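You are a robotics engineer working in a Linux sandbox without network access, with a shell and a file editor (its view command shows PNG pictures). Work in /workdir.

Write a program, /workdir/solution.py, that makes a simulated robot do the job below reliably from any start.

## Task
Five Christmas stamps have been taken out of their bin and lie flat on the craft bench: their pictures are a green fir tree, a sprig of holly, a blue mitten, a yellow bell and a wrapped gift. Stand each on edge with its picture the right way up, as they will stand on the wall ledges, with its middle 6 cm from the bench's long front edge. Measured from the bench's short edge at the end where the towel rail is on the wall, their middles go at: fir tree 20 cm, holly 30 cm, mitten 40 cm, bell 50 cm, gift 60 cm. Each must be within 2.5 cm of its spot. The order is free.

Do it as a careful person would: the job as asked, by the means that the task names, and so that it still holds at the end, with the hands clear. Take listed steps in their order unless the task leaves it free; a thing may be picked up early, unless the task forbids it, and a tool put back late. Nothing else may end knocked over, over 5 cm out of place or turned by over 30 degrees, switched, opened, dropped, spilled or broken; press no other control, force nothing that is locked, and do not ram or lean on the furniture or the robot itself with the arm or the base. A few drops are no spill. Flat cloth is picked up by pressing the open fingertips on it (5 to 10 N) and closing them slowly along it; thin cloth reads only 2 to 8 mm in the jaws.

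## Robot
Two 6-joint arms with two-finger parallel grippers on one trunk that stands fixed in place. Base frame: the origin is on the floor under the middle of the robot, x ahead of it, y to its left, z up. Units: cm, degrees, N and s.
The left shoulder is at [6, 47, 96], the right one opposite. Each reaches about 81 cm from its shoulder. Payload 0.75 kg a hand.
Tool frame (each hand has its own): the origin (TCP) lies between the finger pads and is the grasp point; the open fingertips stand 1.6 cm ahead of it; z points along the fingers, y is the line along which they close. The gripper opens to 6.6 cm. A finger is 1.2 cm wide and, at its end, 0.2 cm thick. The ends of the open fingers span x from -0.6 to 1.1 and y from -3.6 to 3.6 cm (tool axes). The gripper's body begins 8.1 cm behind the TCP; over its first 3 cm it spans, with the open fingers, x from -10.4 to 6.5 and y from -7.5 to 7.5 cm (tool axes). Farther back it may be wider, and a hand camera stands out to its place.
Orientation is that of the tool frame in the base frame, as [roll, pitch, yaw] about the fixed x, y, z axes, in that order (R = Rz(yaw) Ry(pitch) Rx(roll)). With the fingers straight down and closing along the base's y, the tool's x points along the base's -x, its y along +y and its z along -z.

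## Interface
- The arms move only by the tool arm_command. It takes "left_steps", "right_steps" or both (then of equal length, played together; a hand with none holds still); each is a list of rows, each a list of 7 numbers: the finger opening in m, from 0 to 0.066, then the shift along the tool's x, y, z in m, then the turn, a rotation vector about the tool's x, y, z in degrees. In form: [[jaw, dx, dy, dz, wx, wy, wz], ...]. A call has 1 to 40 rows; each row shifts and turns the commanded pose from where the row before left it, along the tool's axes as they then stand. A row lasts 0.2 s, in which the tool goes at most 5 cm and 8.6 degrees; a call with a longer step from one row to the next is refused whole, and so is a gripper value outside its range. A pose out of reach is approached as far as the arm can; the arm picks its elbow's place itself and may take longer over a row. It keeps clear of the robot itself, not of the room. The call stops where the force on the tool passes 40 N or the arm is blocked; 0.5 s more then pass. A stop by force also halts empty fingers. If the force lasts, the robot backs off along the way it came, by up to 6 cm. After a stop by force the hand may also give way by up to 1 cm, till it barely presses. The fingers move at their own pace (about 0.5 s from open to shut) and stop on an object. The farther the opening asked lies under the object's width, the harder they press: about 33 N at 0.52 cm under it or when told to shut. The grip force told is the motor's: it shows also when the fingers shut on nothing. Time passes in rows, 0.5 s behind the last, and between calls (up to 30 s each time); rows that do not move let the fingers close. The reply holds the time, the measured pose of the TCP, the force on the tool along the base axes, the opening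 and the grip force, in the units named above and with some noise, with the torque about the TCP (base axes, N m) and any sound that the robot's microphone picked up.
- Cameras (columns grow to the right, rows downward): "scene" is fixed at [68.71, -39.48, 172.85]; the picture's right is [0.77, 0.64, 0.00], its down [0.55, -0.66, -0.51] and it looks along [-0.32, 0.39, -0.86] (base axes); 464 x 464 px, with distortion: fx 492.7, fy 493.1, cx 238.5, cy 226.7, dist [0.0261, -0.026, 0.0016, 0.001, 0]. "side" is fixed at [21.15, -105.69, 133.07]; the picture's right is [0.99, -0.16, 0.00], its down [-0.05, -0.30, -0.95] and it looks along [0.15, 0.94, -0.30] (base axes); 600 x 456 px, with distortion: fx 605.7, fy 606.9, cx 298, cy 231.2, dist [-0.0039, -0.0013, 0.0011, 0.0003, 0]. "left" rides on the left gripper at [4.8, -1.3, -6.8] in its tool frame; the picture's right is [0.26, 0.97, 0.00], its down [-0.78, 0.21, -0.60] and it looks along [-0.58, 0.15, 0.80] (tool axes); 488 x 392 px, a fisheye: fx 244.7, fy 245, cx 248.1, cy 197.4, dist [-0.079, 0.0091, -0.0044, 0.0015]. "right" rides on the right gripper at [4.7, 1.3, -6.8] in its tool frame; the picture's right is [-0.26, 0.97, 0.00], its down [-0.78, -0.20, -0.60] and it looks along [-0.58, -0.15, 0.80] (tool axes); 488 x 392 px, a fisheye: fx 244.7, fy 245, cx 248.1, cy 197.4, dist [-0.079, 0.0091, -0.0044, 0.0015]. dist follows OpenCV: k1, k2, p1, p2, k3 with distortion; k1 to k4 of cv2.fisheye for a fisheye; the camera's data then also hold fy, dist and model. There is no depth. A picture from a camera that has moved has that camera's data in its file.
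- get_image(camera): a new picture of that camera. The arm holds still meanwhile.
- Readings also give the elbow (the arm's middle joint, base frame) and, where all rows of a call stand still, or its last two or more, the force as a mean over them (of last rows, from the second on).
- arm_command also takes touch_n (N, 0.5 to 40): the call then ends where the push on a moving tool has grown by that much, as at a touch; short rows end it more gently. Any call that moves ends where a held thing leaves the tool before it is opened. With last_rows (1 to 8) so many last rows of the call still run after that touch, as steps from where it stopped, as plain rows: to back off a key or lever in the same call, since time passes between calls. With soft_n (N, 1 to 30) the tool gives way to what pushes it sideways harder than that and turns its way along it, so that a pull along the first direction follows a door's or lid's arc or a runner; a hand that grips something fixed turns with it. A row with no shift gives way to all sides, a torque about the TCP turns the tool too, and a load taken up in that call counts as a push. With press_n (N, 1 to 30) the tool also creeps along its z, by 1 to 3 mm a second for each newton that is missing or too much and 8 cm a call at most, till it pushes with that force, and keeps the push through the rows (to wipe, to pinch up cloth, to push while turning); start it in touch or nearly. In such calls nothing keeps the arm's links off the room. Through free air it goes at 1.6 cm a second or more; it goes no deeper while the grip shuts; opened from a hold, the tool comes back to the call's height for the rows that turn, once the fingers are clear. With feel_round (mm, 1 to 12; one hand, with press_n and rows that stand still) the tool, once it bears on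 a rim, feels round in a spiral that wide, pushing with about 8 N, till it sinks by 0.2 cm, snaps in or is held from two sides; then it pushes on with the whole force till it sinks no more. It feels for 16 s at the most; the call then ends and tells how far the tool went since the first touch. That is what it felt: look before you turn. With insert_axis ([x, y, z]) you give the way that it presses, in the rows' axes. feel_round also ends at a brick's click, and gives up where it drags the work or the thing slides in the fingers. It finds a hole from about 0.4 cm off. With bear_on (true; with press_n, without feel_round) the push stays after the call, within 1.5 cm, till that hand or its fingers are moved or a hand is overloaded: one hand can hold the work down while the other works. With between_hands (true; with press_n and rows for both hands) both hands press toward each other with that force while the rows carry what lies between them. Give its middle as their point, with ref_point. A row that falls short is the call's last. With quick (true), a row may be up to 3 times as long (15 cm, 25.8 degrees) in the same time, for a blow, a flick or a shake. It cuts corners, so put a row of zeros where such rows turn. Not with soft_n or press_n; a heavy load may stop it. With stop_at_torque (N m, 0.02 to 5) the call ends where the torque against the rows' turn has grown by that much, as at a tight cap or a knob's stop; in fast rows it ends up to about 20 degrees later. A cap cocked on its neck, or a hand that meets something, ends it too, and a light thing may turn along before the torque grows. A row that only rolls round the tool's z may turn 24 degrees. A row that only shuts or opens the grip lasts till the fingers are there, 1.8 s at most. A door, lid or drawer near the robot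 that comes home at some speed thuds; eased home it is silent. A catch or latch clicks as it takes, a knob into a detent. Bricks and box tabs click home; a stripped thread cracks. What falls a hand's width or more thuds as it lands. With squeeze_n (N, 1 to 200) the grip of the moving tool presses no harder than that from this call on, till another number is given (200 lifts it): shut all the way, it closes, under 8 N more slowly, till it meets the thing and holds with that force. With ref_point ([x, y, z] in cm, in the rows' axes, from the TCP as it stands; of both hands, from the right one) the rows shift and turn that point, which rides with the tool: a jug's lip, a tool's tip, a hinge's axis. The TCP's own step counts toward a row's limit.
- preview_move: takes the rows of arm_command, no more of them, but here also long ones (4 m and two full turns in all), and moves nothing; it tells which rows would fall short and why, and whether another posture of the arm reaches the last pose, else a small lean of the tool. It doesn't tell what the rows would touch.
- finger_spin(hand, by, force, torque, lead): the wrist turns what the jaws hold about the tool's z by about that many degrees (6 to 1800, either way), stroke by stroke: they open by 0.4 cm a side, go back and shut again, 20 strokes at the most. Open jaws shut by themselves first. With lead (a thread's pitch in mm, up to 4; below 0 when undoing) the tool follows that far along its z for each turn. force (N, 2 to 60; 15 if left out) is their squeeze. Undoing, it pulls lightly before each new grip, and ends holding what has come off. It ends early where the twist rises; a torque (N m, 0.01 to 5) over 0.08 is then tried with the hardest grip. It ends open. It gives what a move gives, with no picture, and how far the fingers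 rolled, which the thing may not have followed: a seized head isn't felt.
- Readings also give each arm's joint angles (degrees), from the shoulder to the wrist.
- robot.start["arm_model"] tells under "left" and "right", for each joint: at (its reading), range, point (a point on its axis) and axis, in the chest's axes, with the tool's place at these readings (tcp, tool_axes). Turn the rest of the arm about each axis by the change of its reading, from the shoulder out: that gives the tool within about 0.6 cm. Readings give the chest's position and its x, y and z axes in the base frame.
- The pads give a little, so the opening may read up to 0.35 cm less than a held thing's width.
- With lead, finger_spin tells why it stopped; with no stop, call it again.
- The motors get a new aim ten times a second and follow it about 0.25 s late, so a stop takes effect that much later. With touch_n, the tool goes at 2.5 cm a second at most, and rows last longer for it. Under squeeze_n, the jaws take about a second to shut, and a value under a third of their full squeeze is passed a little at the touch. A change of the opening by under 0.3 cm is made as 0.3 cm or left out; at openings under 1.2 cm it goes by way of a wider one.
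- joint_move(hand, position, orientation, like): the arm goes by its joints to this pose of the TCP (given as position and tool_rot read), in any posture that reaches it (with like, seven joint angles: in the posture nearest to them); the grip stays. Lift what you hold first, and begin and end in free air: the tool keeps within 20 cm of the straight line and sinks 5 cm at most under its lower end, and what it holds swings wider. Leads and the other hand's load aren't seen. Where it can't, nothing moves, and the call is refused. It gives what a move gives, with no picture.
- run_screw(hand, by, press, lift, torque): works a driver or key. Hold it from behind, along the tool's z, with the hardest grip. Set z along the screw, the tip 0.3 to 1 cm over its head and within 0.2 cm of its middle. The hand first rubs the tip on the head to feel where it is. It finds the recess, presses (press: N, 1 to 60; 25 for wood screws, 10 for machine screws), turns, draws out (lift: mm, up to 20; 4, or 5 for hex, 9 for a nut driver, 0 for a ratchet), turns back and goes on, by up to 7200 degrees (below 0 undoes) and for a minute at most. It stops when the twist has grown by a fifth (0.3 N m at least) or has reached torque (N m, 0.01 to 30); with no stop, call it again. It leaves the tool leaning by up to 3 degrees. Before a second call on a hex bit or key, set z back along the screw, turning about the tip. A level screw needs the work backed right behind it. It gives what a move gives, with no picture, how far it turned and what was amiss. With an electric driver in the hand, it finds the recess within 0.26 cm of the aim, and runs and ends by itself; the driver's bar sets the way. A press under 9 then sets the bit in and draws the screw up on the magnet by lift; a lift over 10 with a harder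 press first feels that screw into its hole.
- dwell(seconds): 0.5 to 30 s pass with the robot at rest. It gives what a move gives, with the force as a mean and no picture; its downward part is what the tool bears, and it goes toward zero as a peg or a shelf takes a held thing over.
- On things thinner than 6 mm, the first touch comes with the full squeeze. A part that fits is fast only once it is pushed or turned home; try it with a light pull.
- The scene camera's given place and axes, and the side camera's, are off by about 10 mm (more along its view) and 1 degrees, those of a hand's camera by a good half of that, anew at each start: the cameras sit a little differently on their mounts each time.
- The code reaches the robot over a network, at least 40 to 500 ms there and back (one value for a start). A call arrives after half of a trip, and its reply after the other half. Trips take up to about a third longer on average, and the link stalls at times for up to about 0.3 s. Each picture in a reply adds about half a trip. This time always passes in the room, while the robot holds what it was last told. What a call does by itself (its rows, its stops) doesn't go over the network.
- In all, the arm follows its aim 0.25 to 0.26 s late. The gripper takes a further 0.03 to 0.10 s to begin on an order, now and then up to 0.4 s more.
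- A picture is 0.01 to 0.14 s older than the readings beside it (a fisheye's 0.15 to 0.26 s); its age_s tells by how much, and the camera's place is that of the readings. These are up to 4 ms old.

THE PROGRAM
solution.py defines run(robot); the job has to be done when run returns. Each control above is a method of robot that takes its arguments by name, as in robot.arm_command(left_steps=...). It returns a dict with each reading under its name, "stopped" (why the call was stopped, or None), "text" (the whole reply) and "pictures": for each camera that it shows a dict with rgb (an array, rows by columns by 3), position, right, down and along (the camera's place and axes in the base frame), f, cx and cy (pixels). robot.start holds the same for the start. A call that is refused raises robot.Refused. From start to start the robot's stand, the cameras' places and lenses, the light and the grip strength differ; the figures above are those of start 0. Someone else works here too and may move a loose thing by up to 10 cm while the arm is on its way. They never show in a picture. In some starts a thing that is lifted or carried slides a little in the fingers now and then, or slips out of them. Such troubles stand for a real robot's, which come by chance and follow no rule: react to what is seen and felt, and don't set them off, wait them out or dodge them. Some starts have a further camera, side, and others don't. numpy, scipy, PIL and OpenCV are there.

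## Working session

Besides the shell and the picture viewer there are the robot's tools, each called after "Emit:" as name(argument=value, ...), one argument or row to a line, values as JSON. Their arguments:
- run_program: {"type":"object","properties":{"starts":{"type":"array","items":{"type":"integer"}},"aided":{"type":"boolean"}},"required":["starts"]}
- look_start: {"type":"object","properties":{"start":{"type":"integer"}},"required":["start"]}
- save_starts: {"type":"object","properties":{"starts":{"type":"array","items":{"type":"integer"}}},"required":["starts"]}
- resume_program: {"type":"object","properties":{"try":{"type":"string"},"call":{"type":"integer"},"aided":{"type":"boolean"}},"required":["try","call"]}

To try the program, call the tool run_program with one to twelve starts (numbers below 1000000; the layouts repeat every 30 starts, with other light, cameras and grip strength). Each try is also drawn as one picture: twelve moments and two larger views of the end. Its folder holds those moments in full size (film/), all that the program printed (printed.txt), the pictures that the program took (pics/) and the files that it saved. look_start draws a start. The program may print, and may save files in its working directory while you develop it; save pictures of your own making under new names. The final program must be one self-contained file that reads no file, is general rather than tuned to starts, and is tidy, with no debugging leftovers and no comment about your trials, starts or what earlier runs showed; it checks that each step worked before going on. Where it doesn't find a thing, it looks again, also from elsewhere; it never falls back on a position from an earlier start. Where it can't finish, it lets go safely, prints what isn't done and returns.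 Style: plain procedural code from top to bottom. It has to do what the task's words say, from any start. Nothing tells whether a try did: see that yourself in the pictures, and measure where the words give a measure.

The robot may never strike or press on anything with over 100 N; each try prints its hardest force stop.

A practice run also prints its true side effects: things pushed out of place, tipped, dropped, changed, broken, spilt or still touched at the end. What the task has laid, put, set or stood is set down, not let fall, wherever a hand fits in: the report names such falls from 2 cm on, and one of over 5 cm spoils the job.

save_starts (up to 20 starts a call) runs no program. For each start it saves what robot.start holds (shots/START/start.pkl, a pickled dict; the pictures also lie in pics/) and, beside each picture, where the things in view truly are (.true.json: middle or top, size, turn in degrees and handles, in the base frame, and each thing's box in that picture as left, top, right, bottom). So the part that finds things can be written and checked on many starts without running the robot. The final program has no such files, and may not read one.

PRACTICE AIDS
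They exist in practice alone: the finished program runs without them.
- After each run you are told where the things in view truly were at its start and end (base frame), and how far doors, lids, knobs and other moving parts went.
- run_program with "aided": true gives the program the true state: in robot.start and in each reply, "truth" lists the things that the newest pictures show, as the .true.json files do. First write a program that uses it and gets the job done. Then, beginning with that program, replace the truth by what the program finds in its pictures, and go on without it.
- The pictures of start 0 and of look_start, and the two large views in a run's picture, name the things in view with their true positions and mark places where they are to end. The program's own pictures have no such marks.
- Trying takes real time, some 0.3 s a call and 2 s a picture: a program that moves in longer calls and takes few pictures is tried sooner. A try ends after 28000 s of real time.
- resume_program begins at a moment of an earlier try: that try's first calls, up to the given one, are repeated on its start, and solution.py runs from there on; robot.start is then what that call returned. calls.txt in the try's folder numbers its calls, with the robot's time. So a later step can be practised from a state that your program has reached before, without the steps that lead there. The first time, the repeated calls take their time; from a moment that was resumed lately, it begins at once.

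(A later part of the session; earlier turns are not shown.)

```bash
cd /workdir; wc runs/011_start15/trace.txt; cut -c1-220 runs/011_start15/trace.txt | head -150
```

```text
  217  3482 18532 runs/011_start15/trace.txt
[  0   0.0] first_look 85.0 {'fir': array([44.52,  9.68]), 'holly': array([43.49, 20.67]), 'mitten': array([ 46.91, -12.13]), 'bell': array([45.59, -1.26]), 'gift': array([ 47.76, -22.98])} (8.7s)
[ 27  80.6] survey True bench [24.04 41.56 85.85] yaw 5.37
   {'fir': array([46.53, 10.37]), 'holly': array([45.58, 21.31]), 'mitten': array([ 48.79, -11.52]), 'bell': array([47.59, -0.59]), 'gift': array([ 49.74, -22.57])}
   [('right', array([-0.95, -0.3 ,  0.4 ,  1.51,  0.27,  0.61,  0.09,  0.12,  0.16, -0.14, -1.18,  0.61]), array([-0.13, -0.3 , -0.31])), ('left', array([ 0.09,  0.56,  0.21, -0.54, -1.3 , -1.14,  0.03,  0.16, -0.26,  0.
[ 27  80.6] plan bell right from [ 19.5  -44.18   1.2 ] up[ 0. -0.  1.] lean -40.0 yaw 0.0 to [  7.5 -53.    1.2] up[0. 0. 1.] lean -40.0 yaw -30.0 close[-1.  0.  0.] (0.4s)
[ 32 102.2] slide off [-0.02  0.16  0.09] F [1.6 2.5 5.4] (0.0s)
[ 34 104.3] slide off [-0.04 -0.04 -0.22] F [1.  0.2 5.8] (0.0s)
[ 35 105.7] pick True width 4.68 (0.8s)
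[ 36 107.3] slide off [-0.24 -0.07 -1.  ] F [ 2.3  2.3 -8. ] (0.0s)
[ 36 107.3] held_pose [0. 0. 0. 0. 0. 0.] UNSEEN w 4.68 (0.0s)
[ 37 111.8] held_pose [0. 0. 0. 0. 0. 0.] UNSEEN w 4.68 (0.0s)
[ 38 114.0] slide off [0.02 0.03 0.59] F [0.5 1.9 5.9] (0.0s)
[ 41 118.6] carry bell rests off [-0.13 -0.06  0.   -0.   -0.    0.31] (1.8s)
[ 41 118.6] plan bell right from [  7.52 -52.86   1.2 ] up[ 0. -0.  1.] lean 35.0 yaw -30.0 to [  6.  -50.    2.5] up[0. 1. 0.] lean -55.0 yaw -0.0 close[-1.  0.  0.] (0.0s)
[ 44 129.6] slide off [ 0.04 -0.05 -0.  ] F [-0.7 -1.6  4.2] (0.0s)
[ 46 131.8] slide off [0.01 0.09 0.03] F [2.2 1.8 5.2] (0.0s)
[ 47 133.2] pick True width 4.68 (0.7s)
[ 48 134.8] slide off [-0.01  0.02 -0.41] F [-0.3 -0.7 -8.4] (0.0s)
[ 49 134.8] held_pose [-0.01 -0.   -0.02  0.18 -1.13 -0.07] w 4.68 (0.2s)
[ 52 144.4] held_pose [-0.01 -0.   -0.03  0.63 -1.68  0.24] w 4.68 (0.2s)
[ 53 146.7] slide off [-0.08  0.18  0.42] F [-1.9  3.7  8.4] (0.0s)
[ 56 151.6] carry bell rests off [-0.21  0.    0.24 -0.    1.25 -0.  ] (2.7s)
[ 56 151.6] plan mitten right from [ 19.72 -55.15   1.2 ] up[ 0. -0.  1.] lean -15.0 yaw -0.0 to [  7.5 -63.    1.2] up[0. 0. 1.] lean -15.0 yaw -0.0 close[-1.  0.  0.] (0.4s)
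[ 59 163.4] slide off [-0.05 -0.03  0.06] F [2.2 1.8 5.2] (0.0s)
[ 61 166.0] slide off [-0.06 -0.07 -0.41] F [ 0.5  1.5 -8.1] (0.0s)
[ 63 169.0] look_for mitten [ 48.81 -11.52  87.05] up[ 0. -0.  1.] (3.9s)
[ 63 169.0] pick False width 6.58 (4.6s)
[ 63 169.0] plan mitten right from [ 19.69 -55.17   1.2 ] up[ 0. -0.  1.] lean -15.0 yaw -0.0 to [  7.5 -63.    1.2] up[0. 0. 1.] lean -15.0 yaw -0.0 close[-1.  0.  0.] (0.4s)
[ 66 178.4] slide off [-0.02 -0.1   0.01] F [1.6 1.9 6.5] (0.0s)
[ 68 181.0] slide off [ 0.06 -0.05 -0.7 ] F [ 0.2  1.  -8.3] (0.0s)
[ 70 183.8] look_for mitten [ 48.81 -11.51  87.05] up[-0. -0.  1.] (3.7s)
[ 70 183.8] pick False width 6.58 (4.5s)
[ 70 183.8] plan mitten right from [ 19.69 -55.16   1.2 ] up[-0. -0.  1.] lean -15.0 yaw -0.0 to [  7.5 -63.    1.2] up[0. 0. 1.] lean -15.0 yaw -0.0 close[-1.  0.  0.] (0.4s)
[ 73 193.2] slide off [ 0.05 -0.04 -0.02] F [0.1 2.  6. ] (0.0s)
[ 75 195.9] slide off [-0.01  0.08 -0.42] F [-1.7 -1.2 -7.4] (0.0s)
[ 77 198.8] look_for mitten [ 48.8  -11.55  87.05] up[-0.  0.  1.] (3.8s)
[ 77 198.8] pick False width 6.58 (4.5s)
[ 77 198.8] plan mitten right from [ 19.68 -55.2    1.2 ] up[-0.  0.  1.] lean -15.0 yaw -0.0 to [  7.5 -68.    1.2] up[0. 0. 1.] lean -15.0 yaw -0.0 close[-1.  0.  0.] (0.4s)
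[ 80 208.3] slide off [ 0.11 -0.14 -0.02] F [-0.3  1.4  6. ] (0.0s)
[ 82 210.9] slide off [-0.   -0.02 -0.55] F [ 0.2  1.3 -8.6] (0.0s)
[ 84 213.9] look_for mitten [ 48.78 -11.52  87.05] up[0. 0. 1.] (3.9s)
[ 84 213.9] pick False width 6.58 (4.7s)
[ 84 213.9] plan mitten right from [ 19.66 -55.17   1.2 ] up[0. 0. 1.] lean -15.0 yaw -0.0 to [  7.5 -63.    1.2] up[0. 0. 1.] lean -15.0 yaw -0.0 close[-1.  0.  0.] (0.4s)
[ 87 223.3] slide off [ 0.03 -0.14 -0.13] F [2.5 2.  6.3] (0.0s)
[ 89 225.9] slide off [-0.05  0.12 -0.58] F [ 1.8  0.7 -8.3] (0.0s)
[ 91 228.7] look_for mitten [ 48.82 -11.51  87.05] up[0. 0. 1.] (3.8s)
[ 91 228.7] pick False width 6.58 (4.6s)
[ 91 228.7] plan mitten right from [ 19.7  -55.16   1.2 ] up[0. 0. 1.] lean -15.0 yaw -0.0 to [  7.5 -63.    1.2] up[0. 0. 1.] lean -15.0 yaw -0.0 close[-1.  0.  0.] (0.4s)
[ 94 238.3] slide off [ 0.17 -0.01  0.1 ] F [1.5 2.3 5. ] (0.0s)
[ 96 240.9] slide off [-0.11 -0.06 -0.69] F [-1.   0.5 -8.1] (0.0s)
[ 98 243.7] look_for mitten [ 48.8  -11.49  87.05] up[0. 0. 1.] (4.1s)
[ 98 243.7] pick False width 6.58 (4.9s)
[ 98 243.7] plan mitten right from [ 19.68 -55.14   1.2 ] up[0. 0. 1.] lean -15.0 yaw -0.0 to [  7.5 -63.    1.2] up[0. 0. 1.] lean -15.0 yaw -0.0 close[-1.  0.  0.] (0.4s)
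[101 253.3] slide off [-0.03  0.05  0.09] F [-0.3  0.4  4.6] (0.0s)
[103 255.9] slide off [ 0.12  0.06 -0.42] F [ 0.2  1.4 -7.7] (0.0s)
[105 258.9] look_for mitten [ 48.82 -11.5   87.05] up[-0.  0.  1.] (4.0s)
[105 258.9] pick False width 6.58 (4.8s)
[105 258.9] plan mitten right from [ 19.7  -55.15   1.2 ] up[-0.  0.  1.] lean -15.0 yaw -0.0 to [  7.5 -63.    1.2] up[0. 0. 1.] lean -15.0 yaw -0.0 close[-1.  0.  0.] (0.4s)
[108 268.5] slide off [-0.03  0.02 -0.09] F [0.9 2.6 5.2] (0.0s)
[110 271.1] slide off [-0.01  0.1  -0.21] F [-0.9 -0.5 -7.3] (0.0s)
[112 274.1] look_for mitten [ 48.79 -11.53  87.05] up[ 0. -0.  1.] (3.8s)
[112 274.1] pick False width 6.58 (4.5s)
[112 274.1] plan mitten right from [ 19.67 -55.18   1.2 ] up[ 0. -0.  1.] lean -15.0 yaw -0.0 to [  7.5 -63.    1.2] up[0. 0. 1.] lean -15.0 yaw -0.0 close[-1.  0.  0.] (0.4s)
[115 283.6] slide off [ 0.08 -0.06 -0.  ] F [1.2 1.9 5.5] (0.0s)
[117 286.2] slide off [-0.03  0.07 -0.65] F [ 0.9  0.7 -7.2] (0.0s)
[119 289.2] look_for mitten [ 48.82 -11.54  87.05] up[0. 0. 1.] (3.9s)
[119 289.2] pick False width 6.58 (4.6s)
[119 289.2] plan mitten right from [ 19.7  -55.19   1.2 ] up[0. 0. 1.] lean -15.0 yaw -0.0 to [  7.5 -63.    1.2] up[0. 0. 1.] lean -15.0 yaw -0.0 close[-1.  0.  0.] (0.4s)
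[122 299.0] slide off [-0.09  0.02 -0.13] F [-6.4 -6.4  1.1] (0.0s)
[124 301.6] slide off [-0.09 -0.   -0.32] F [ 0.4  0.4 -8. ] (0.0s)
[126 304.5] look_for mitten [ 48.78 -11.5   87.05] up[-0.  0.  1.] (3.8s)
[126 304.5] pick False width 6.58 (4.6s)
[126 304.5] plan mitten right from [ 19.66 -55.14   1.2 ] up[-0.  0.  1.] lean -15.0 yaw -0.0 to [  7.5 -63.    1.2] up[0. 0. 1.] lean -15.0 yaw -0.0 close[-1.  0.  0.] (0.4s)
[129 313.9] slide off [-0.04  0.12 -0.06] F [1.2 2.2 6.3] (0.0s)
[131 316.5] slide off [ 0.03  0.   -0.18] F [-2.  -2.  -7.8] (0.0s)
[133 319.5] look_for mitten [ 48.78 -11.52  87.05] up[-0.  0.  1.] (3.8s)
[133 319.5] pick False width 6.58 (4.6s)
[133 319.5] plan mitten right from [ 19.67 -55.17   1.2 ] up[-0.  0.  1.] lean -15.0 yaw -0.0 to [  7.5 -63.    1.2] up[0. 0. 1.] lean -15.0 yaw -0.0 close[-1.  0.  0.] (0.4s)
[136 329.1] slide off [ 0.1  -0.2  -0.09] F [0.1 0.6 5.1] (0.0s)
[138 331.6] slide off [-0.   -0.03 -0.45] F [ 0.2  0.3 -7.7] (0.0s)
[140 334.4] look_for mitten [ 48.82 -11.51  87.05] up[0. 0. 1.] (3.6s)
[140 334.4] pick False width 6.58 (4.4s)
[140 334.4] plan mitten right from [ 19.7  -55.17   1.2 ] up[0. 0. 1.] lean -15.0 yaw -0.0 to [  7.5 -63.    1.2] up[0. 0. 1.] lean -15.0 yaw -0.0 close[-1.  0.  0.] (0.4s)
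[143 343.6] slide off [ 0.06 -0.01  0.11] F [2.3 3.1 5.4] (0.0s)
[145 346.1] slide off [-0.09  0.1  -0.56] F [ 0.9  1.2 -8. ] (0.0s)
[147 348.9] look_for mitten [ 48.81 -11.51  87.05] up[-0. -0.  1.] (3.7s)
[147 348.9] pick False width 6.58 (4.4s)
[147 348.9] plan mitten right from [ 19.7  -55.16   1.2 ] up[-0. -0.  1.] lean -15.0 yaw -0.0 to [  7.5 -63.    1.2] up[0. 0. 1.] lean -15.0 yaw -0.0 close[-1.  0.  0.] (0.4s)
[150 358.2] slide off [-0.06 -0.05  0.04] F [2.4 2.2 5.3] (0.0s)
[152 360.8] slide off [-0.1   0.05 -0.42] F [ 0.3  0.6 -7.9] (0.0s)
[154 363.8] look_for mitten [ 48.78 -11.5   87.05] up[-0.  0.  1.] (3.8s)
[154 363.8] pick False width 6.58 (4.5s)
[154 363.8] plan mitten right from [ 19.66 -55.14   1.2 ] up[-0.  0.  1.] lean -15.0 yaw -0.0 to [  7.5 -63.    1.2] up[0. 0. 1.] lean -15.0 yaw -0.0 close[-1.  0.  0.] (0.4s)
[157 373.1] slide off [ 0.19 -0.06  0.06] F [0.9 3.1 6. ] (0.0s)
[159 375.7] slide off [-0.05 -0.05 -0.6 ] F [ 0.3  0.5 -8. ] (0.0s)
[161 378.6] look_for mitten [ 48.8  -11.5   87.05] up[-0.  0.  1.] (3.7s)
[161 378.6] pick False width 6.58 (4.5s)
[161 378.6] plan mitten right from [ 19.68 -55.15   1.2 ] up[-0.  0.  1.] lean -15.0 yaw -0.0 to [  7.5 -63.    1.2] up[0. 0. 1.] lean -15.0 yaw -0.0 close[-1.  0.  0.] (0.4s)
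[164 387.9] slide off [ 0.03 -0.18 -0.15] F [-0.9 -0.7  4.7] (0.0s)
[166 390.5] slide off [-0.01  0.15 -0.43] F [ 0.7  1.3 -7.6] (0.0s)
[168 393.3] look_for mitten [ 48.83 -11.52  87.05] up[0. 0. 1.] (3.8s)
[168 393.3] pick False width 6.58 (4.5s)
[168 393.3] plan mitten right from [ 19.71 -55.17   1.2 ] up[0. 0. 1.] lean -15.0 yaw -0.0 to [  7.5 -63.    1.2] up[0. 0. 1.] lean -15.0 yaw -0.0 close[-1.  0.  0.] (0.4s)
[171 402.7] slide off [ 0.07 -0.04 -0.03] F [2.9 2.7 5.6] (0.0s)
[173 405.3] slide off [ 0.18  0.09 -0.6 ] F [ 0.3 -0.2 -8.7] (0.0s)
[175 408.1] look_for mitten [ 48.79 -11.51  87.05] up[-0. -0.  1.] (3.8s)
[175 408.1] pick False width 6.58 (4.5s)
[175 408.1] plan mitten right from [ 19.67 -55.16   1.2 ] up[-0. -0.  1.] lean -15.0 yaw -0.0 to [  7.5 -63.    1.2] up[0. 0. 1.] lean -15.0 yaw -0.0 close[-1.  0.  0.] (0.4s)
[178 417.6] slide off [ 0.09 -0.04 -0.11] F [1.4 2.9 5.2] (0.0s)
[180 420.3] slide off [-0.04  0.04 -0.42] F [-0.1  0.3 -8.3] (0.0s)
[182 423.2] look_for mitten [ 48.8  -11.5   87.05] up[-0.  0.  1.] (3.7s)
[182 423.2] pick False width 6.58 (4.5s)
[182 423.2] plan mitten right from [ 19.68 -55.15   1.2 ] up[-0.  0.  1.] lean -15.0 yaw -0.0 to [  7.5 -63.    1.2] up[0. 0. 1.] lean -15.0 yaw -0.0 close[-1.  0.  0.] (0.4s)
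[185 432.8] slide off [ 0.13  0.07 -0.02] F [1.4 1.9 5.1] (0.0s)
[187 435.4] slide off [-0.01 -0.12 -0.77] F [-0.2  0.  -7.3] (0.0s)
[189 438.4] look_for mitten [ 48.79 -11.52  87.05] up[0. 0. 1.] (3.6s)
[189 438.4] pick False width 6.58 (4.4s)
[189 438.4] plan mitten right from [ 19.67 -55.17   1.2 ] up[0. 0. 1.] lean -15.0 yaw -0.0 to [  7.5 -63.    1.2] up[0. 0. 1.] lean -15.0 yaw -0.0 close[-1.  0.  0.] (0.4s)
[192 447.6] slide off [-0.1  -0.08 -0.23] F [-3.9 -3.5  3.1] (0.0s)
[194 450.4] slide off [ 0.12  0.09 -0.22] F [-1.  -1.3 -7.2] (0.0s)
[196 453.1] look_for mitten [ 48.75 -11.53  87.05] up[ 0. -0.  1.] (3.7s)
[196 453.1] pick False width 6.58 (4.5s)
[196 453.1] plan mitten right from [ 19.64 -55.18   1.2 ] up[ 0. -0.  1.] lean -15.0 yaw -0.0 to [  7.5 -63.    1.2] up[0. 0. 1.] lean -15.0 yaw -0.0 close[-1.  0.  0.] (0.4s)
[199 462.4] slide off [-0.04 -0.17 -0.21] F [1.5 3.  5.4] (0.0s)
[201 465.2] slide off [-0.02 -0.11 -0.5 ] F [ 0.2  0.7 -8.4] (0.0s)
[203 467.9] look_for mitten [ 48.78 -11.5   87.05] up[-0. -0.  1.] (3.7s)
[203 467.9] pick False width 6.58 (4.5s)
[203 467.9] plan mitten right from [ 19.66 -55.15   1.2 ] up[-0. -0.  1.] lean -15.0 yaw -0.0 to [  7.5 -63.    1.2] up[0. 0. 1.] lean -15.0 yaw -0.0 close[-1.  0.  0.] (0.4s)
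[206 477.2] slide off [ 0.07 -0.14 -0.03] F [-0.7 -1.7  5.5] (0.0s)
[208 479.8] slide off [-0.11  0.12 -0.5 ] F [-0.4 -0.7 -8.4] (0.0s)
[210 482.7] look_for mitten [ 48.76 -11.52  87.05] up[-0.  0.  1.] (3.7s)
[210 482.7] pick False width 6.58 (4.4s)
[210 482.7] plan mitten right from [ 19.65 -55.17   1.2 ] up[-0.  0.  1.] lean -15.0 yaw -0.0 to [  7.5 -63.    1.2] up[0. 0. 1.] lean -15.0 yaw -0.0 close[-1.  0.  0.] (0.4s)
[213 492.0] slide off [ 0.1  -0.02  0.06] F [0.6 2.5 5.7] (0.0s)
[215 494.6] slide off [ 0.08  0.06 -0.31] F [ 0.2  0.9 -7.9] (0.0s)
[217 497.5] look_for mitten [ 48.81 -11.51  87.05] up[-0.  0.  1.] (3.7s)
[217 497.5] pick False width 6.58 (4.5s)
[217 497.5] plan mitten right from [ 19.7  -55.16   1.2 ] up[-0.  0.  1.] lean -15.0 yaw -0.0 to [  7.5 -63.    1.2] up[0. 0. 1.] lean -15.0 yaw -0.0 close[-1.  0.  0.] (0.4s)
[220 507.0] slide off [ 0.01 -0.12 -0.11] F [1.9 2.6 5.6] (0.0s)
[222 509.6] slide off [-0.13  0.04 -0.5 ] F [ 0.7  1.4 -8.3] (0.0s)
[224 512.5] look_for mitten [ 48.81 -11.51  87.05] up[-0.  0.  1.] (3.9s)
[224 512.5] pick False width 6.58 (4.7s)
[224 512.5] plan mitten right from [ 19.7  -55.16   1.2 ] up[-0.  0.  1.] lean -15.0 yaw -0.0 to [  7.5 -63.    1.2] up[0. 0. 1.] lean -15.0 yaw -0.0 close[-1.  0.  0.] (0.4s)
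[227 521.8] slide off [ 0.03 -0.04  0.15] F [ 0.2 -0.4  4.8] (0.0s)
[229 524.4] slide off [-0.14  0.04 -0.38] F [ 0.6  0.1 -7.8] (0.0s)
[231 527.1] look_for mitten [ 48.79 -11.54  87.05] up[-0. -0.  1.] (3.8s)
[231 527.1] pick False width 6.58 (4.5s)
[231 527.1] plan mitten right from [ 19.68 -55.18   1.2 ] up[-0. -0.  1.] lean -15.0 yaw -0.0 to [  7.5 -63.    1.2] up[0. 0. 1.] lean -15.0 yaw -0.0 close[-1.  0.  0.] (0.4s)
[234 536.4] slide off [ 0.05 -0.07  0.  ] F [2.5 1.8 6.7] (0.0s)
[236 539.0] slide off [-0.04  0.   -0.66] F [ 0.   1.  -8.1] (0.0s)
```

```bash
cd /workdir; cat dev/p1_base.py
```

```text
"""Stand five Christmas stamps on edge in a row along the craft bench's front edge.

The hands first look over the bench; that calibrates arms and cameras and finds the bench's
corner. Each stamp is then gripped by its sides with the hand leaning inward, tipped upright in the
air and set down with the hand leaning outward. Where no single grip reaches both poses, the stamp
is put down in between and gripped anew. Every grip and every placement is checked by camera.

Units are cm and degrees; poses are 4x4 matrices in the base frame.
Stamp frame: origin in the block's middle, x to the picture's right, y up in it, z out of it.
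Bench frame: origin on the front corner at the towel rail's end (the robot's left), x toward the
back of the bench, y to the left, z up.
"""
import functools
import itertools

import cv2
import numpy as np
from scipy.ndimage import map_coordinates, maximum_filter1d
from scipy.optimize import least_squares
from scipy.spatial.transform import Rotation

# ------------------------------------------------------------------------------------ the job

SPOT_FROM_END = {"fir": 20.0, "holly": 30.0, "mitten": 40.0, "bell": 50.0, "gift": 60.0}
SPOT_FROM_FRONT = 6.0
SPOT_TOLERANCE = 1.5
YAW_TOLERANCE = 10.0
MAX_ROUNDS = 40
UPRIGHT = np.array([[0.0, 0.0, -1.0], [-1.0, 0.0, 0.0], [0.0, 1.0, 0.0]])

# ------------------------------------------------------------------------------------ the stamps

SIZES = {"fir": (5.6, 7.2, 2.4), "holly": (5.8, 5.4, 2.4), "mitten": (4.4, 5.4, 2.4),
         "bell": (4.8, 5.0, 2.4), "gift": (4.6, 4.8, 2.4)}
COLOURS = {"wood": (205, 175, 140), "ink": (36, 34, 28), "green": (88, 122, 67),
           "red": (187, 58, 48), "yellow": (206, 167, 61), "blue": (104, 135, 162),
           "white": (231, 220, 196), "brown": (146, 97, 54),
           "bare wood": (170, 140, 108), "rubber": (180, 92, 80), "relief": (122, 70, 66)}

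# Shapes as (kind, colour, points in mm). A "half" is completed by its mirror image, a "pair" is
# drawn a second time mirrored.
DRAWINGS = {
    "fir": [
        ("half", "brown", "0,-17 2.3,-17 2.3,-23.5 0,-23.5"),
        ("half", "green", "0,-3 18.2,-17.8 7.4,-16 0,-18.3"),
        ("half", "green", "0,7 14.1,-7.4 5.6,-5.9 0,-8.1"),
        ("half", "green", "0,17 9.6,2.6 4.1,4.2 0,2.1"),
        ("dots", "red", "-3.5,6 -4.6,-3.5 4.4,-1.9 -6.9,-12 7.9,-13.3"),
        ("half", "yellow", "0,24.4 1.2,21.5 4.1,21.1 1.8,19.4 2.7,16.5 0,18")],
    "holly": [
        ("half", "green", "0,0.6 5.4,-5.5 3.3,-8.4 7.1,-11.7 3.4,-15.1 5,-18.9 0,-23.4"),
        ("pair", "green", "0.8,1.3 1.9,7.6 5.8,7.4 6.8,12.4 11.5,10.6 13.9,14 20.2,11.9 "
                          "18.9,5.6 14.8,5 13.9,0.1 9.1,1.8 7.6,-1.8"),
        ("line", "ink", "0,-0.7 0,-20.5"),
        ("line", "ink", "-17.8,10.5 0,0.3 17.8,10.5"),
        ("discs", "red", "-2.9,-1 2.9,-1 0,3.6")],
    "mitten": [
        ("whole", "blue", "-7.2,-9.5 -7.6,-4.1 -8.4,-1.7 -13.3,1.9 -14.4,3.1 -13.6,5.6 -11,6.5 "
                          "-8.5,3.9 -7.6,3.5 -6.7,4.8 -6.1,12.4 -5.1,15.1 -2,17.3 1.1,18 4.7,17.3 "
                          "7.9,15.2 9.3,12.2 9.9,7.5 9.7,-2.1 9.2,-7.5 8,-9.5"),
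        ("whole", "white", "-7.5,-9.5 9,-9.5 9,-16.7 -7.5,-16.7"),
        ("line", "ink", "-6.4,-16.7 -6.4,-9.5 -4.2,-9.5 -4.2,-16.7 -2,-16.7 -2,-9.5 0.3,-9.5 "
                        "0.3,-16.7 2.5,-16.7 2.5,-9.5 4.8,-9.5 4.8,-16.7 7,-16.7 7,-9.5"),
        ("fine", "white", "1.7,9.6 2.8,6.6 5.8,7.1 3.9,4.6 5.9,2.4 2.8,2.7 1.7,-0.2 0.6,2.8 "
                          "-2.5,2.4 -0.5,4.6 -2.5,7 0.5,6.5")],
    "bell": [
        ("discs", "ink", "0,-14.7"),
        ("pair", "red", "0,14.2 1.4,17.8 4.2,19.4 10.2,18.2 7,14.6 4.3,12.9"),
        ("line", "ink", "-8.8,18.3 0,14.2 8.8,18.3"),
        ("half", "yellow", "0,13.5 2.2,13.4 6,11.6 7.9,8.7 8.5,4.6 9,-1.1 10,-4.3 11.2,-6.3 "
                           "14.7,-9.8 16,-11.7 14.9,-12.9 12.8,-13.7 0,-14"),
        ("line", "ink", "-11.9,-6.4 -8.4,-7.2 0,-8.2 8.4,-7.2 11.9,-6.4")],
    "gift": [
        ("pair", "red", "-0.3,9.4 0.3,13 2.5,16.1 10,17.1 7.6,12 5.5,9.7"),
        ("line", "ink", "-7.4,15.3 0,10.2 7.4,15.3"),
        ("half", "green", "0,4.6 13,4.6 13,-16.5 0,-16.5"),
        ("half", "green", "0,9.5 14.8,9.5 14.8,4.6 0,4.6"),
        ("half", "red", "0,9.5 2.4,9.5 2.4,-16.5 0,-16.5")],
}
# Opposite corners of the rubber pad, seen from the rubber side.
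RUBBER_PADS = {"fir": ((-2.05, -2.62), (2.05, 2.68)), "holly": ((-2.28, -2.58), (2.28, 1.65)),
               "mitten": ((-1.25, -1.92), (1.7, 2.05)), "bell": ((-1.85, -2.0), (1.85, 2.2)),
               "gift": ((-1.73, -1.9), (1.73, 1.96))}
PICTURE, RUBBER = 1, -1     # the two large sides
TEXEL = 0.025      # cm per pixel of a drawn face
SEARCH_CELL = 0.15  # cm per pixel while searching
GOOD_MATCH = {PICTURE: 0.84, RUBBER: 0.6}   # correlation from which a side counts as recognised

# Other things lie farther back on the bench. From each depth on, the hand stays above that height.
KEEP_OUT = ((25.0, 3.7), (30.0, 5.0), (40.0, 14.0))

# ------------------------------------------------------------------------------------ the robot

UPPER_ARM = np.array([5.955, 0.0, 30.0])
FOREARM = 30.0
HAND = 19.97
MAX_REACH = 58.5    # shoulder to wrist, short of a straight elbow
OPEN = 6.6
PADS = np.array([0.35, 0.0, 1.1])   # where the fingers bear on what they hold, tool frame
FINGERS_DOWN = np.diag([-1.0, 1.0, -1.0])

# Friction makes each joint trail its aim: aim minus angle while it turns up, and down.
LAG_UP = np.array([0.15, -0.2, 0.1, 0.15, 0.22, 0.2])
LAG_DOWN = np.array([-0.15, -2.1, -0.8, -0.2, -0.25, -0.1])

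# Edges (from, to) that bound one finger, y counted from its tip's inner face, and the hand's body.
FINGER_EDGES = (((-0.3, 0.0, 1.6), (-2.3, 0.5, -4.5)), ((1.0, 0.0, 1.6), (2.6, 0.5, -4.5)),
                ((-0.3, 0.3, 1.6), (-2.0, 2.8, -4.5)), ((1.0, 0.3, 1.6), (2.4, 2.8, -4.5)))
BODY_EDGES = (((3.2, -7.5, -8.1), (3.2, 7.5, -8.1)), ((-3.2, -7.5, -8.1), (-3.2, 7.5, -8.1)),
              ((3.5, -7.5, -11.5), (3.5, 7.5, -11.5)), ((5.7, -2.5, -6.2), (5.7, 2.5, -6.2)),
              ((6.5, -2.5, -8.1), (6.5, 2.5, -8.1)), ((-10.4, -2.3, -9.6), (-10.4, 2.3, -9.6)),
              ((-11.2, -2.3, -11.8), (-11.2, 2.3, -11.8)), ((-7.0, -2.3, -9.8), (-7.0, 2.3, -9.8)),
              ((3.2, -3.0, -14.0), (3.2, -3.0, -23.0)), ((3.2, 3.0, -14.0), (3.2, 3.0, -23.0)))
# Edges of an open finger that the hand's camera sees against the bench, tool frame.
FINGER_OUTLINE = (((1.51, 4.68, -1.5), (0.83, 3.5, 1.6)), ((0.83, 3.3, 1.6), (-0.13, 3.3, 1.6)),
                  ((-0.13, 3.3, 1.6), (-1.72, 3.7, -3.0)))


# ------------------------------------------------------------------------------------ geometry

def pose(rotation=np.eye(3), position=(0.0, 0.0, 0.0)):
    """Make a pose, or a stack of poses."""
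    rotation, position = np.asarray(rotation), np.asarray(position)
    out = np.zeros(np.broadcast_shapes(rotation.shape[:-2], position.shape[:-1]) + (4, 4))
    out[..., :3, :3], out[..., :3, 3], out[..., 3, 3] = rotation, position, 1.0
    return out


def turn(axis, degrees):
    """Rotation about "x", "y" or "z" by one angle or an array of them."""
    angle = np.radians(degrees)
    i, j, k = {"x": (1, 2, 0), "y": (2, 0, 1), "z": (0, 1, 2)}[axis]
    out = np.zeros(np.shape(angle) + (3, 3))
    out[..., i, i] = out[..., j, j] = np.cos(angle)
    out[..., j, i], out[..., i, j], out[..., k, k] = np.sin(angle), -np.sin(angle), 1.0
    return out


def nudge(six):
    """Pose from a shift and a rotation vector."""
    return pose(Rotation.from_rotvec(np.radians(six[3:])).as_matrix(), six[:3])


def inverse(poses):
    back = np.swapaxes(poses[..., :3, :3], -1, -2)
    return pose(back, -(back @ poses[..., :3, 3:])[..., 0])


def apply(frame, points):
    return points @ frame[:3, :3].T + frame[:3, 3]


def raised(poses, height):
    out = poses.copy()
    out[..., 2, 3] += height
    return out


def gap(first, second):
    """Distance and angle between two poses."""
    step = inverse(first) @ second
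    return np.linalg.norm(step[:3, 3]), np.degrees(Rotation.from_matrix(step[:3, :3]).magnitude())


def between(first, second, count):
    """Evenly spaced poses after the first one, up to and including the second."""
    spin = Rotation.from_matrix(first[:3, :3].T @ second[:3, :3]).as_rotvec()
    share = np.arange(1, count + 1)[:, None] / count
    return pose(first[:3, :3] @ Rotation.from_rotvec(share * spin).as_matrix(),
                first[:3, 3] + share * (second[:3, 3] - first[:3, 3]))


def along_edges(edges, spacing):
    """Points along line segments, their ends included."""
    return np.vstack([np.linspace(a, b, int(np.ceil(np.linalg.norm(np.subtract(a, b)) / spacing)) + 1)
                      for a, b in edges])


def both_sides(points):
    return np.vstack([points, points * (1, -1, 1)])


def finger_points(opening):
    return both_sides(along_edges(FINGER_EDGES, 2.2) + (0.0, opening / 2, 0.0))


def stamp_points(name):
    """Corners of a stamp and the middles of its edges and faces, in its own frame."""
    return np.array(list(itertools.product((-0.5, 0.0, 0.5), repeat=3))) * SIZES[name]


def half_height(name, rotations):
    """How far a stamp turned like this reaches above and below its middle."""
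    return np.abs(rotations[..., 2, :3]) @ SIZES[name] / 2


def resting(name, rotations, places, level):
    """Poses of a stamp that rests on the bench with its middle over the given places."""
    poses = pose(rotations, np.concatenate([places[..., :2], 0 * places[..., :1]], -1))
    return raised(poses, level + half_height(name, poses))


def squared_up(rotation):
    """The nearest rotation in which a stamp rests flush on one of its faces."""
    axis = np.argmax(np.abs(rotation[2]))
    up = rotation[:, axis] * np.sign(rotation[2, axis])
    return Rotation.align_vectors([(0, 0, 1)], [up])[0].as_matrix() @ rotation


def rest_rotations(yaws):
    """A stamp on each of its six faces, picture up first, turned by each of the yaws."""
    rolls = (0, 90, 180, 270)
    faces = [turn("z", -90), turn("z", -90) @ turn("x", 180)] + [UPRIGHT @ turn("z", r) for r in rolls]
    return np.array([turn("z", yaws) @ face for face in faces])


def goal_pose(world, name):
    spot = (SPOT_FROM_FRONT, -SPOT_FROM_END[name], SIZES[name][1] / 2)
    return world["bench"] @ pose(UPRIGHT, spot)


def is_placed(world, name):
    if name not in world["stamps"]:
        return False
    distance, angle = gap(world["stamps"][name], goal_pose(world, name))
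    return distance < SPOT_TOLERANCE and angle < YAW_TOLERANCE


# ------------------------------------------------------------------------------------ the arms

def forward(arm, joints):
    """Tool pose that the motors report at these six joint angles."""
    q = np.moveaxis(np.asarray(joints), -1, 0)
    upper = turn("z", q[0]) @ turn("y", q[1])
    fore = upper @ turn("y", q[2])
    tool = fore @ turn("z", q[3]) @ turn("y", q[4]) @ turn("z", q[5])
    return pose(tool, arm["shoulder"] + upper @ UPPER_ARM + FOREARM * fore[..., 2] + HAND * tool[..., 2])


def wrist_offset(arm, poses):
    return poses[..., :3, 3] - HAND * poses[..., :3, 2] - arm["shoulder"]


def backward(arm, poses):
    """Joint angles, elbow up, for reported tool poses; beyond reach the elbow is straight."""
    wrist = wrist_offset(arm, poses)
    x, y, z = np.moveaxis(wrist, -1, 0)
    upper, crook = np.linalg.norm(UPPER_ARM), np.arctan2(UPPER_ARM[0], UPPER_ARM[2])
    cosine = ((wrist ** 2).sum(-1) - upper ** 2 - FOREARM ** 2) / (2 * upper * FOREARM)
    bend = np.arccos(np.clip(cosine, -1, 1))
    lean = np.arctan2(np.hypot(x, y), z) - np.arctan2(FOREARM * np.sin(bend), upper + FOREARM * np.cos(bend))
    arm_angles = np.degrees([np.arctan2(y, x), lean - crook, bend + crook])
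    fore = turn("z", arm_angles[0]) @ turn("y", arm_angles[1] + arm_angles[2])
    w = np.swapaxes(fore, -1, -2) @ poses[..., :3, :3]
    wrist_angles = np.degrees([np.arctan2(w[..., 1, 2], w[..., 0, 2]),
                               np.arccos(np.clip(w[..., 2, 2], -1, 1)),
                               np.arctan2(w[..., 2, 1], -w[..., 2, 0])])
    return np.stack([*arm_angles, *wrist_angles], -1)


def tool_at(arm, joints):
    """Calibrated pose of the tool at these joint readings."""
    return forward(arm, joints + arm["errors"][:6]) @ nudge(arm["errors"][6:])


def joints_for(arm, poses):
    """Joint readings at which the tool truly has these poses."""
    return backward(arm, poses @ inverse(nudge(arm["errors"][6:]))) - arm["errors"][:6]


def tool_now(arm):
    return tool_at(arm, arm["joints"])


def strain(arm, poses):
    """How awkward tool poses are for an arm; infinite where it cannot take them and lift off."""
    q = joints_for(arm, poses)
    reach = np.linalg.norm(wrist_offset(arm, raised(forward(arm, q), 3.0)), axis=-1)
    possible = ((reach < MAX_REACH) & (reach > 15) & (np.abs(q[..., 0]) < 130) & (q[..., 1] < 62)
                & (np.abs(q[..., 3]) < 140) & (q[..., 4] > 15) & (q[..., 4] < 118) & (np.abs(q[..., 5]) < 165))
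    cost = (0.4 * (q[..., 3] / 100) ** 2 + 0.4 * (q[..., 5] / 100) ** 2
            + 0.03 * np.maximum(reach - 53, 0) ** 2 + 0.03 * np.maximum(35 - q[..., 4], 0))
    return np.where(possible, cost, np.inf)


def reported_tool(reading, hand):
    rotation = Rotation.from_euler("xyz", reading[hand + "_tool_rot"], degrees=True).as_matrix()
    return pose(rotation, reading[hand + "_position"])


def reported_camera(picture):
    axes = np.transpose([picture["right"], picture["down"], picture["along"]])
    return pose(Rotation.from_matrix(axes).as_matrix(), picture["position"])


def new_arm(start, hand):
    """What is known about one arm: its calibration, its last readings and its aim."""
    tool = reported_tool(start, hand)
    mount = inverse(tool) @ reported_camera(start["pictures"][hand])
    arm = {"hand": hand, "side": 1 if hand == "left" else -1, "jaw": OPEN, "width": OPEN,
           "shoulder": np.add(start["chest position"], start["arm_model"][hand]["point"][1]),
           "given_mount": mount, "mount": mount, "errors": np.zeros(12)}
    arm["joints"] = backward(arm, tool)
    arm["aim"] = arm["joints"] + (LAG_UP + LAG_DOWN) / 2
    return arm
```

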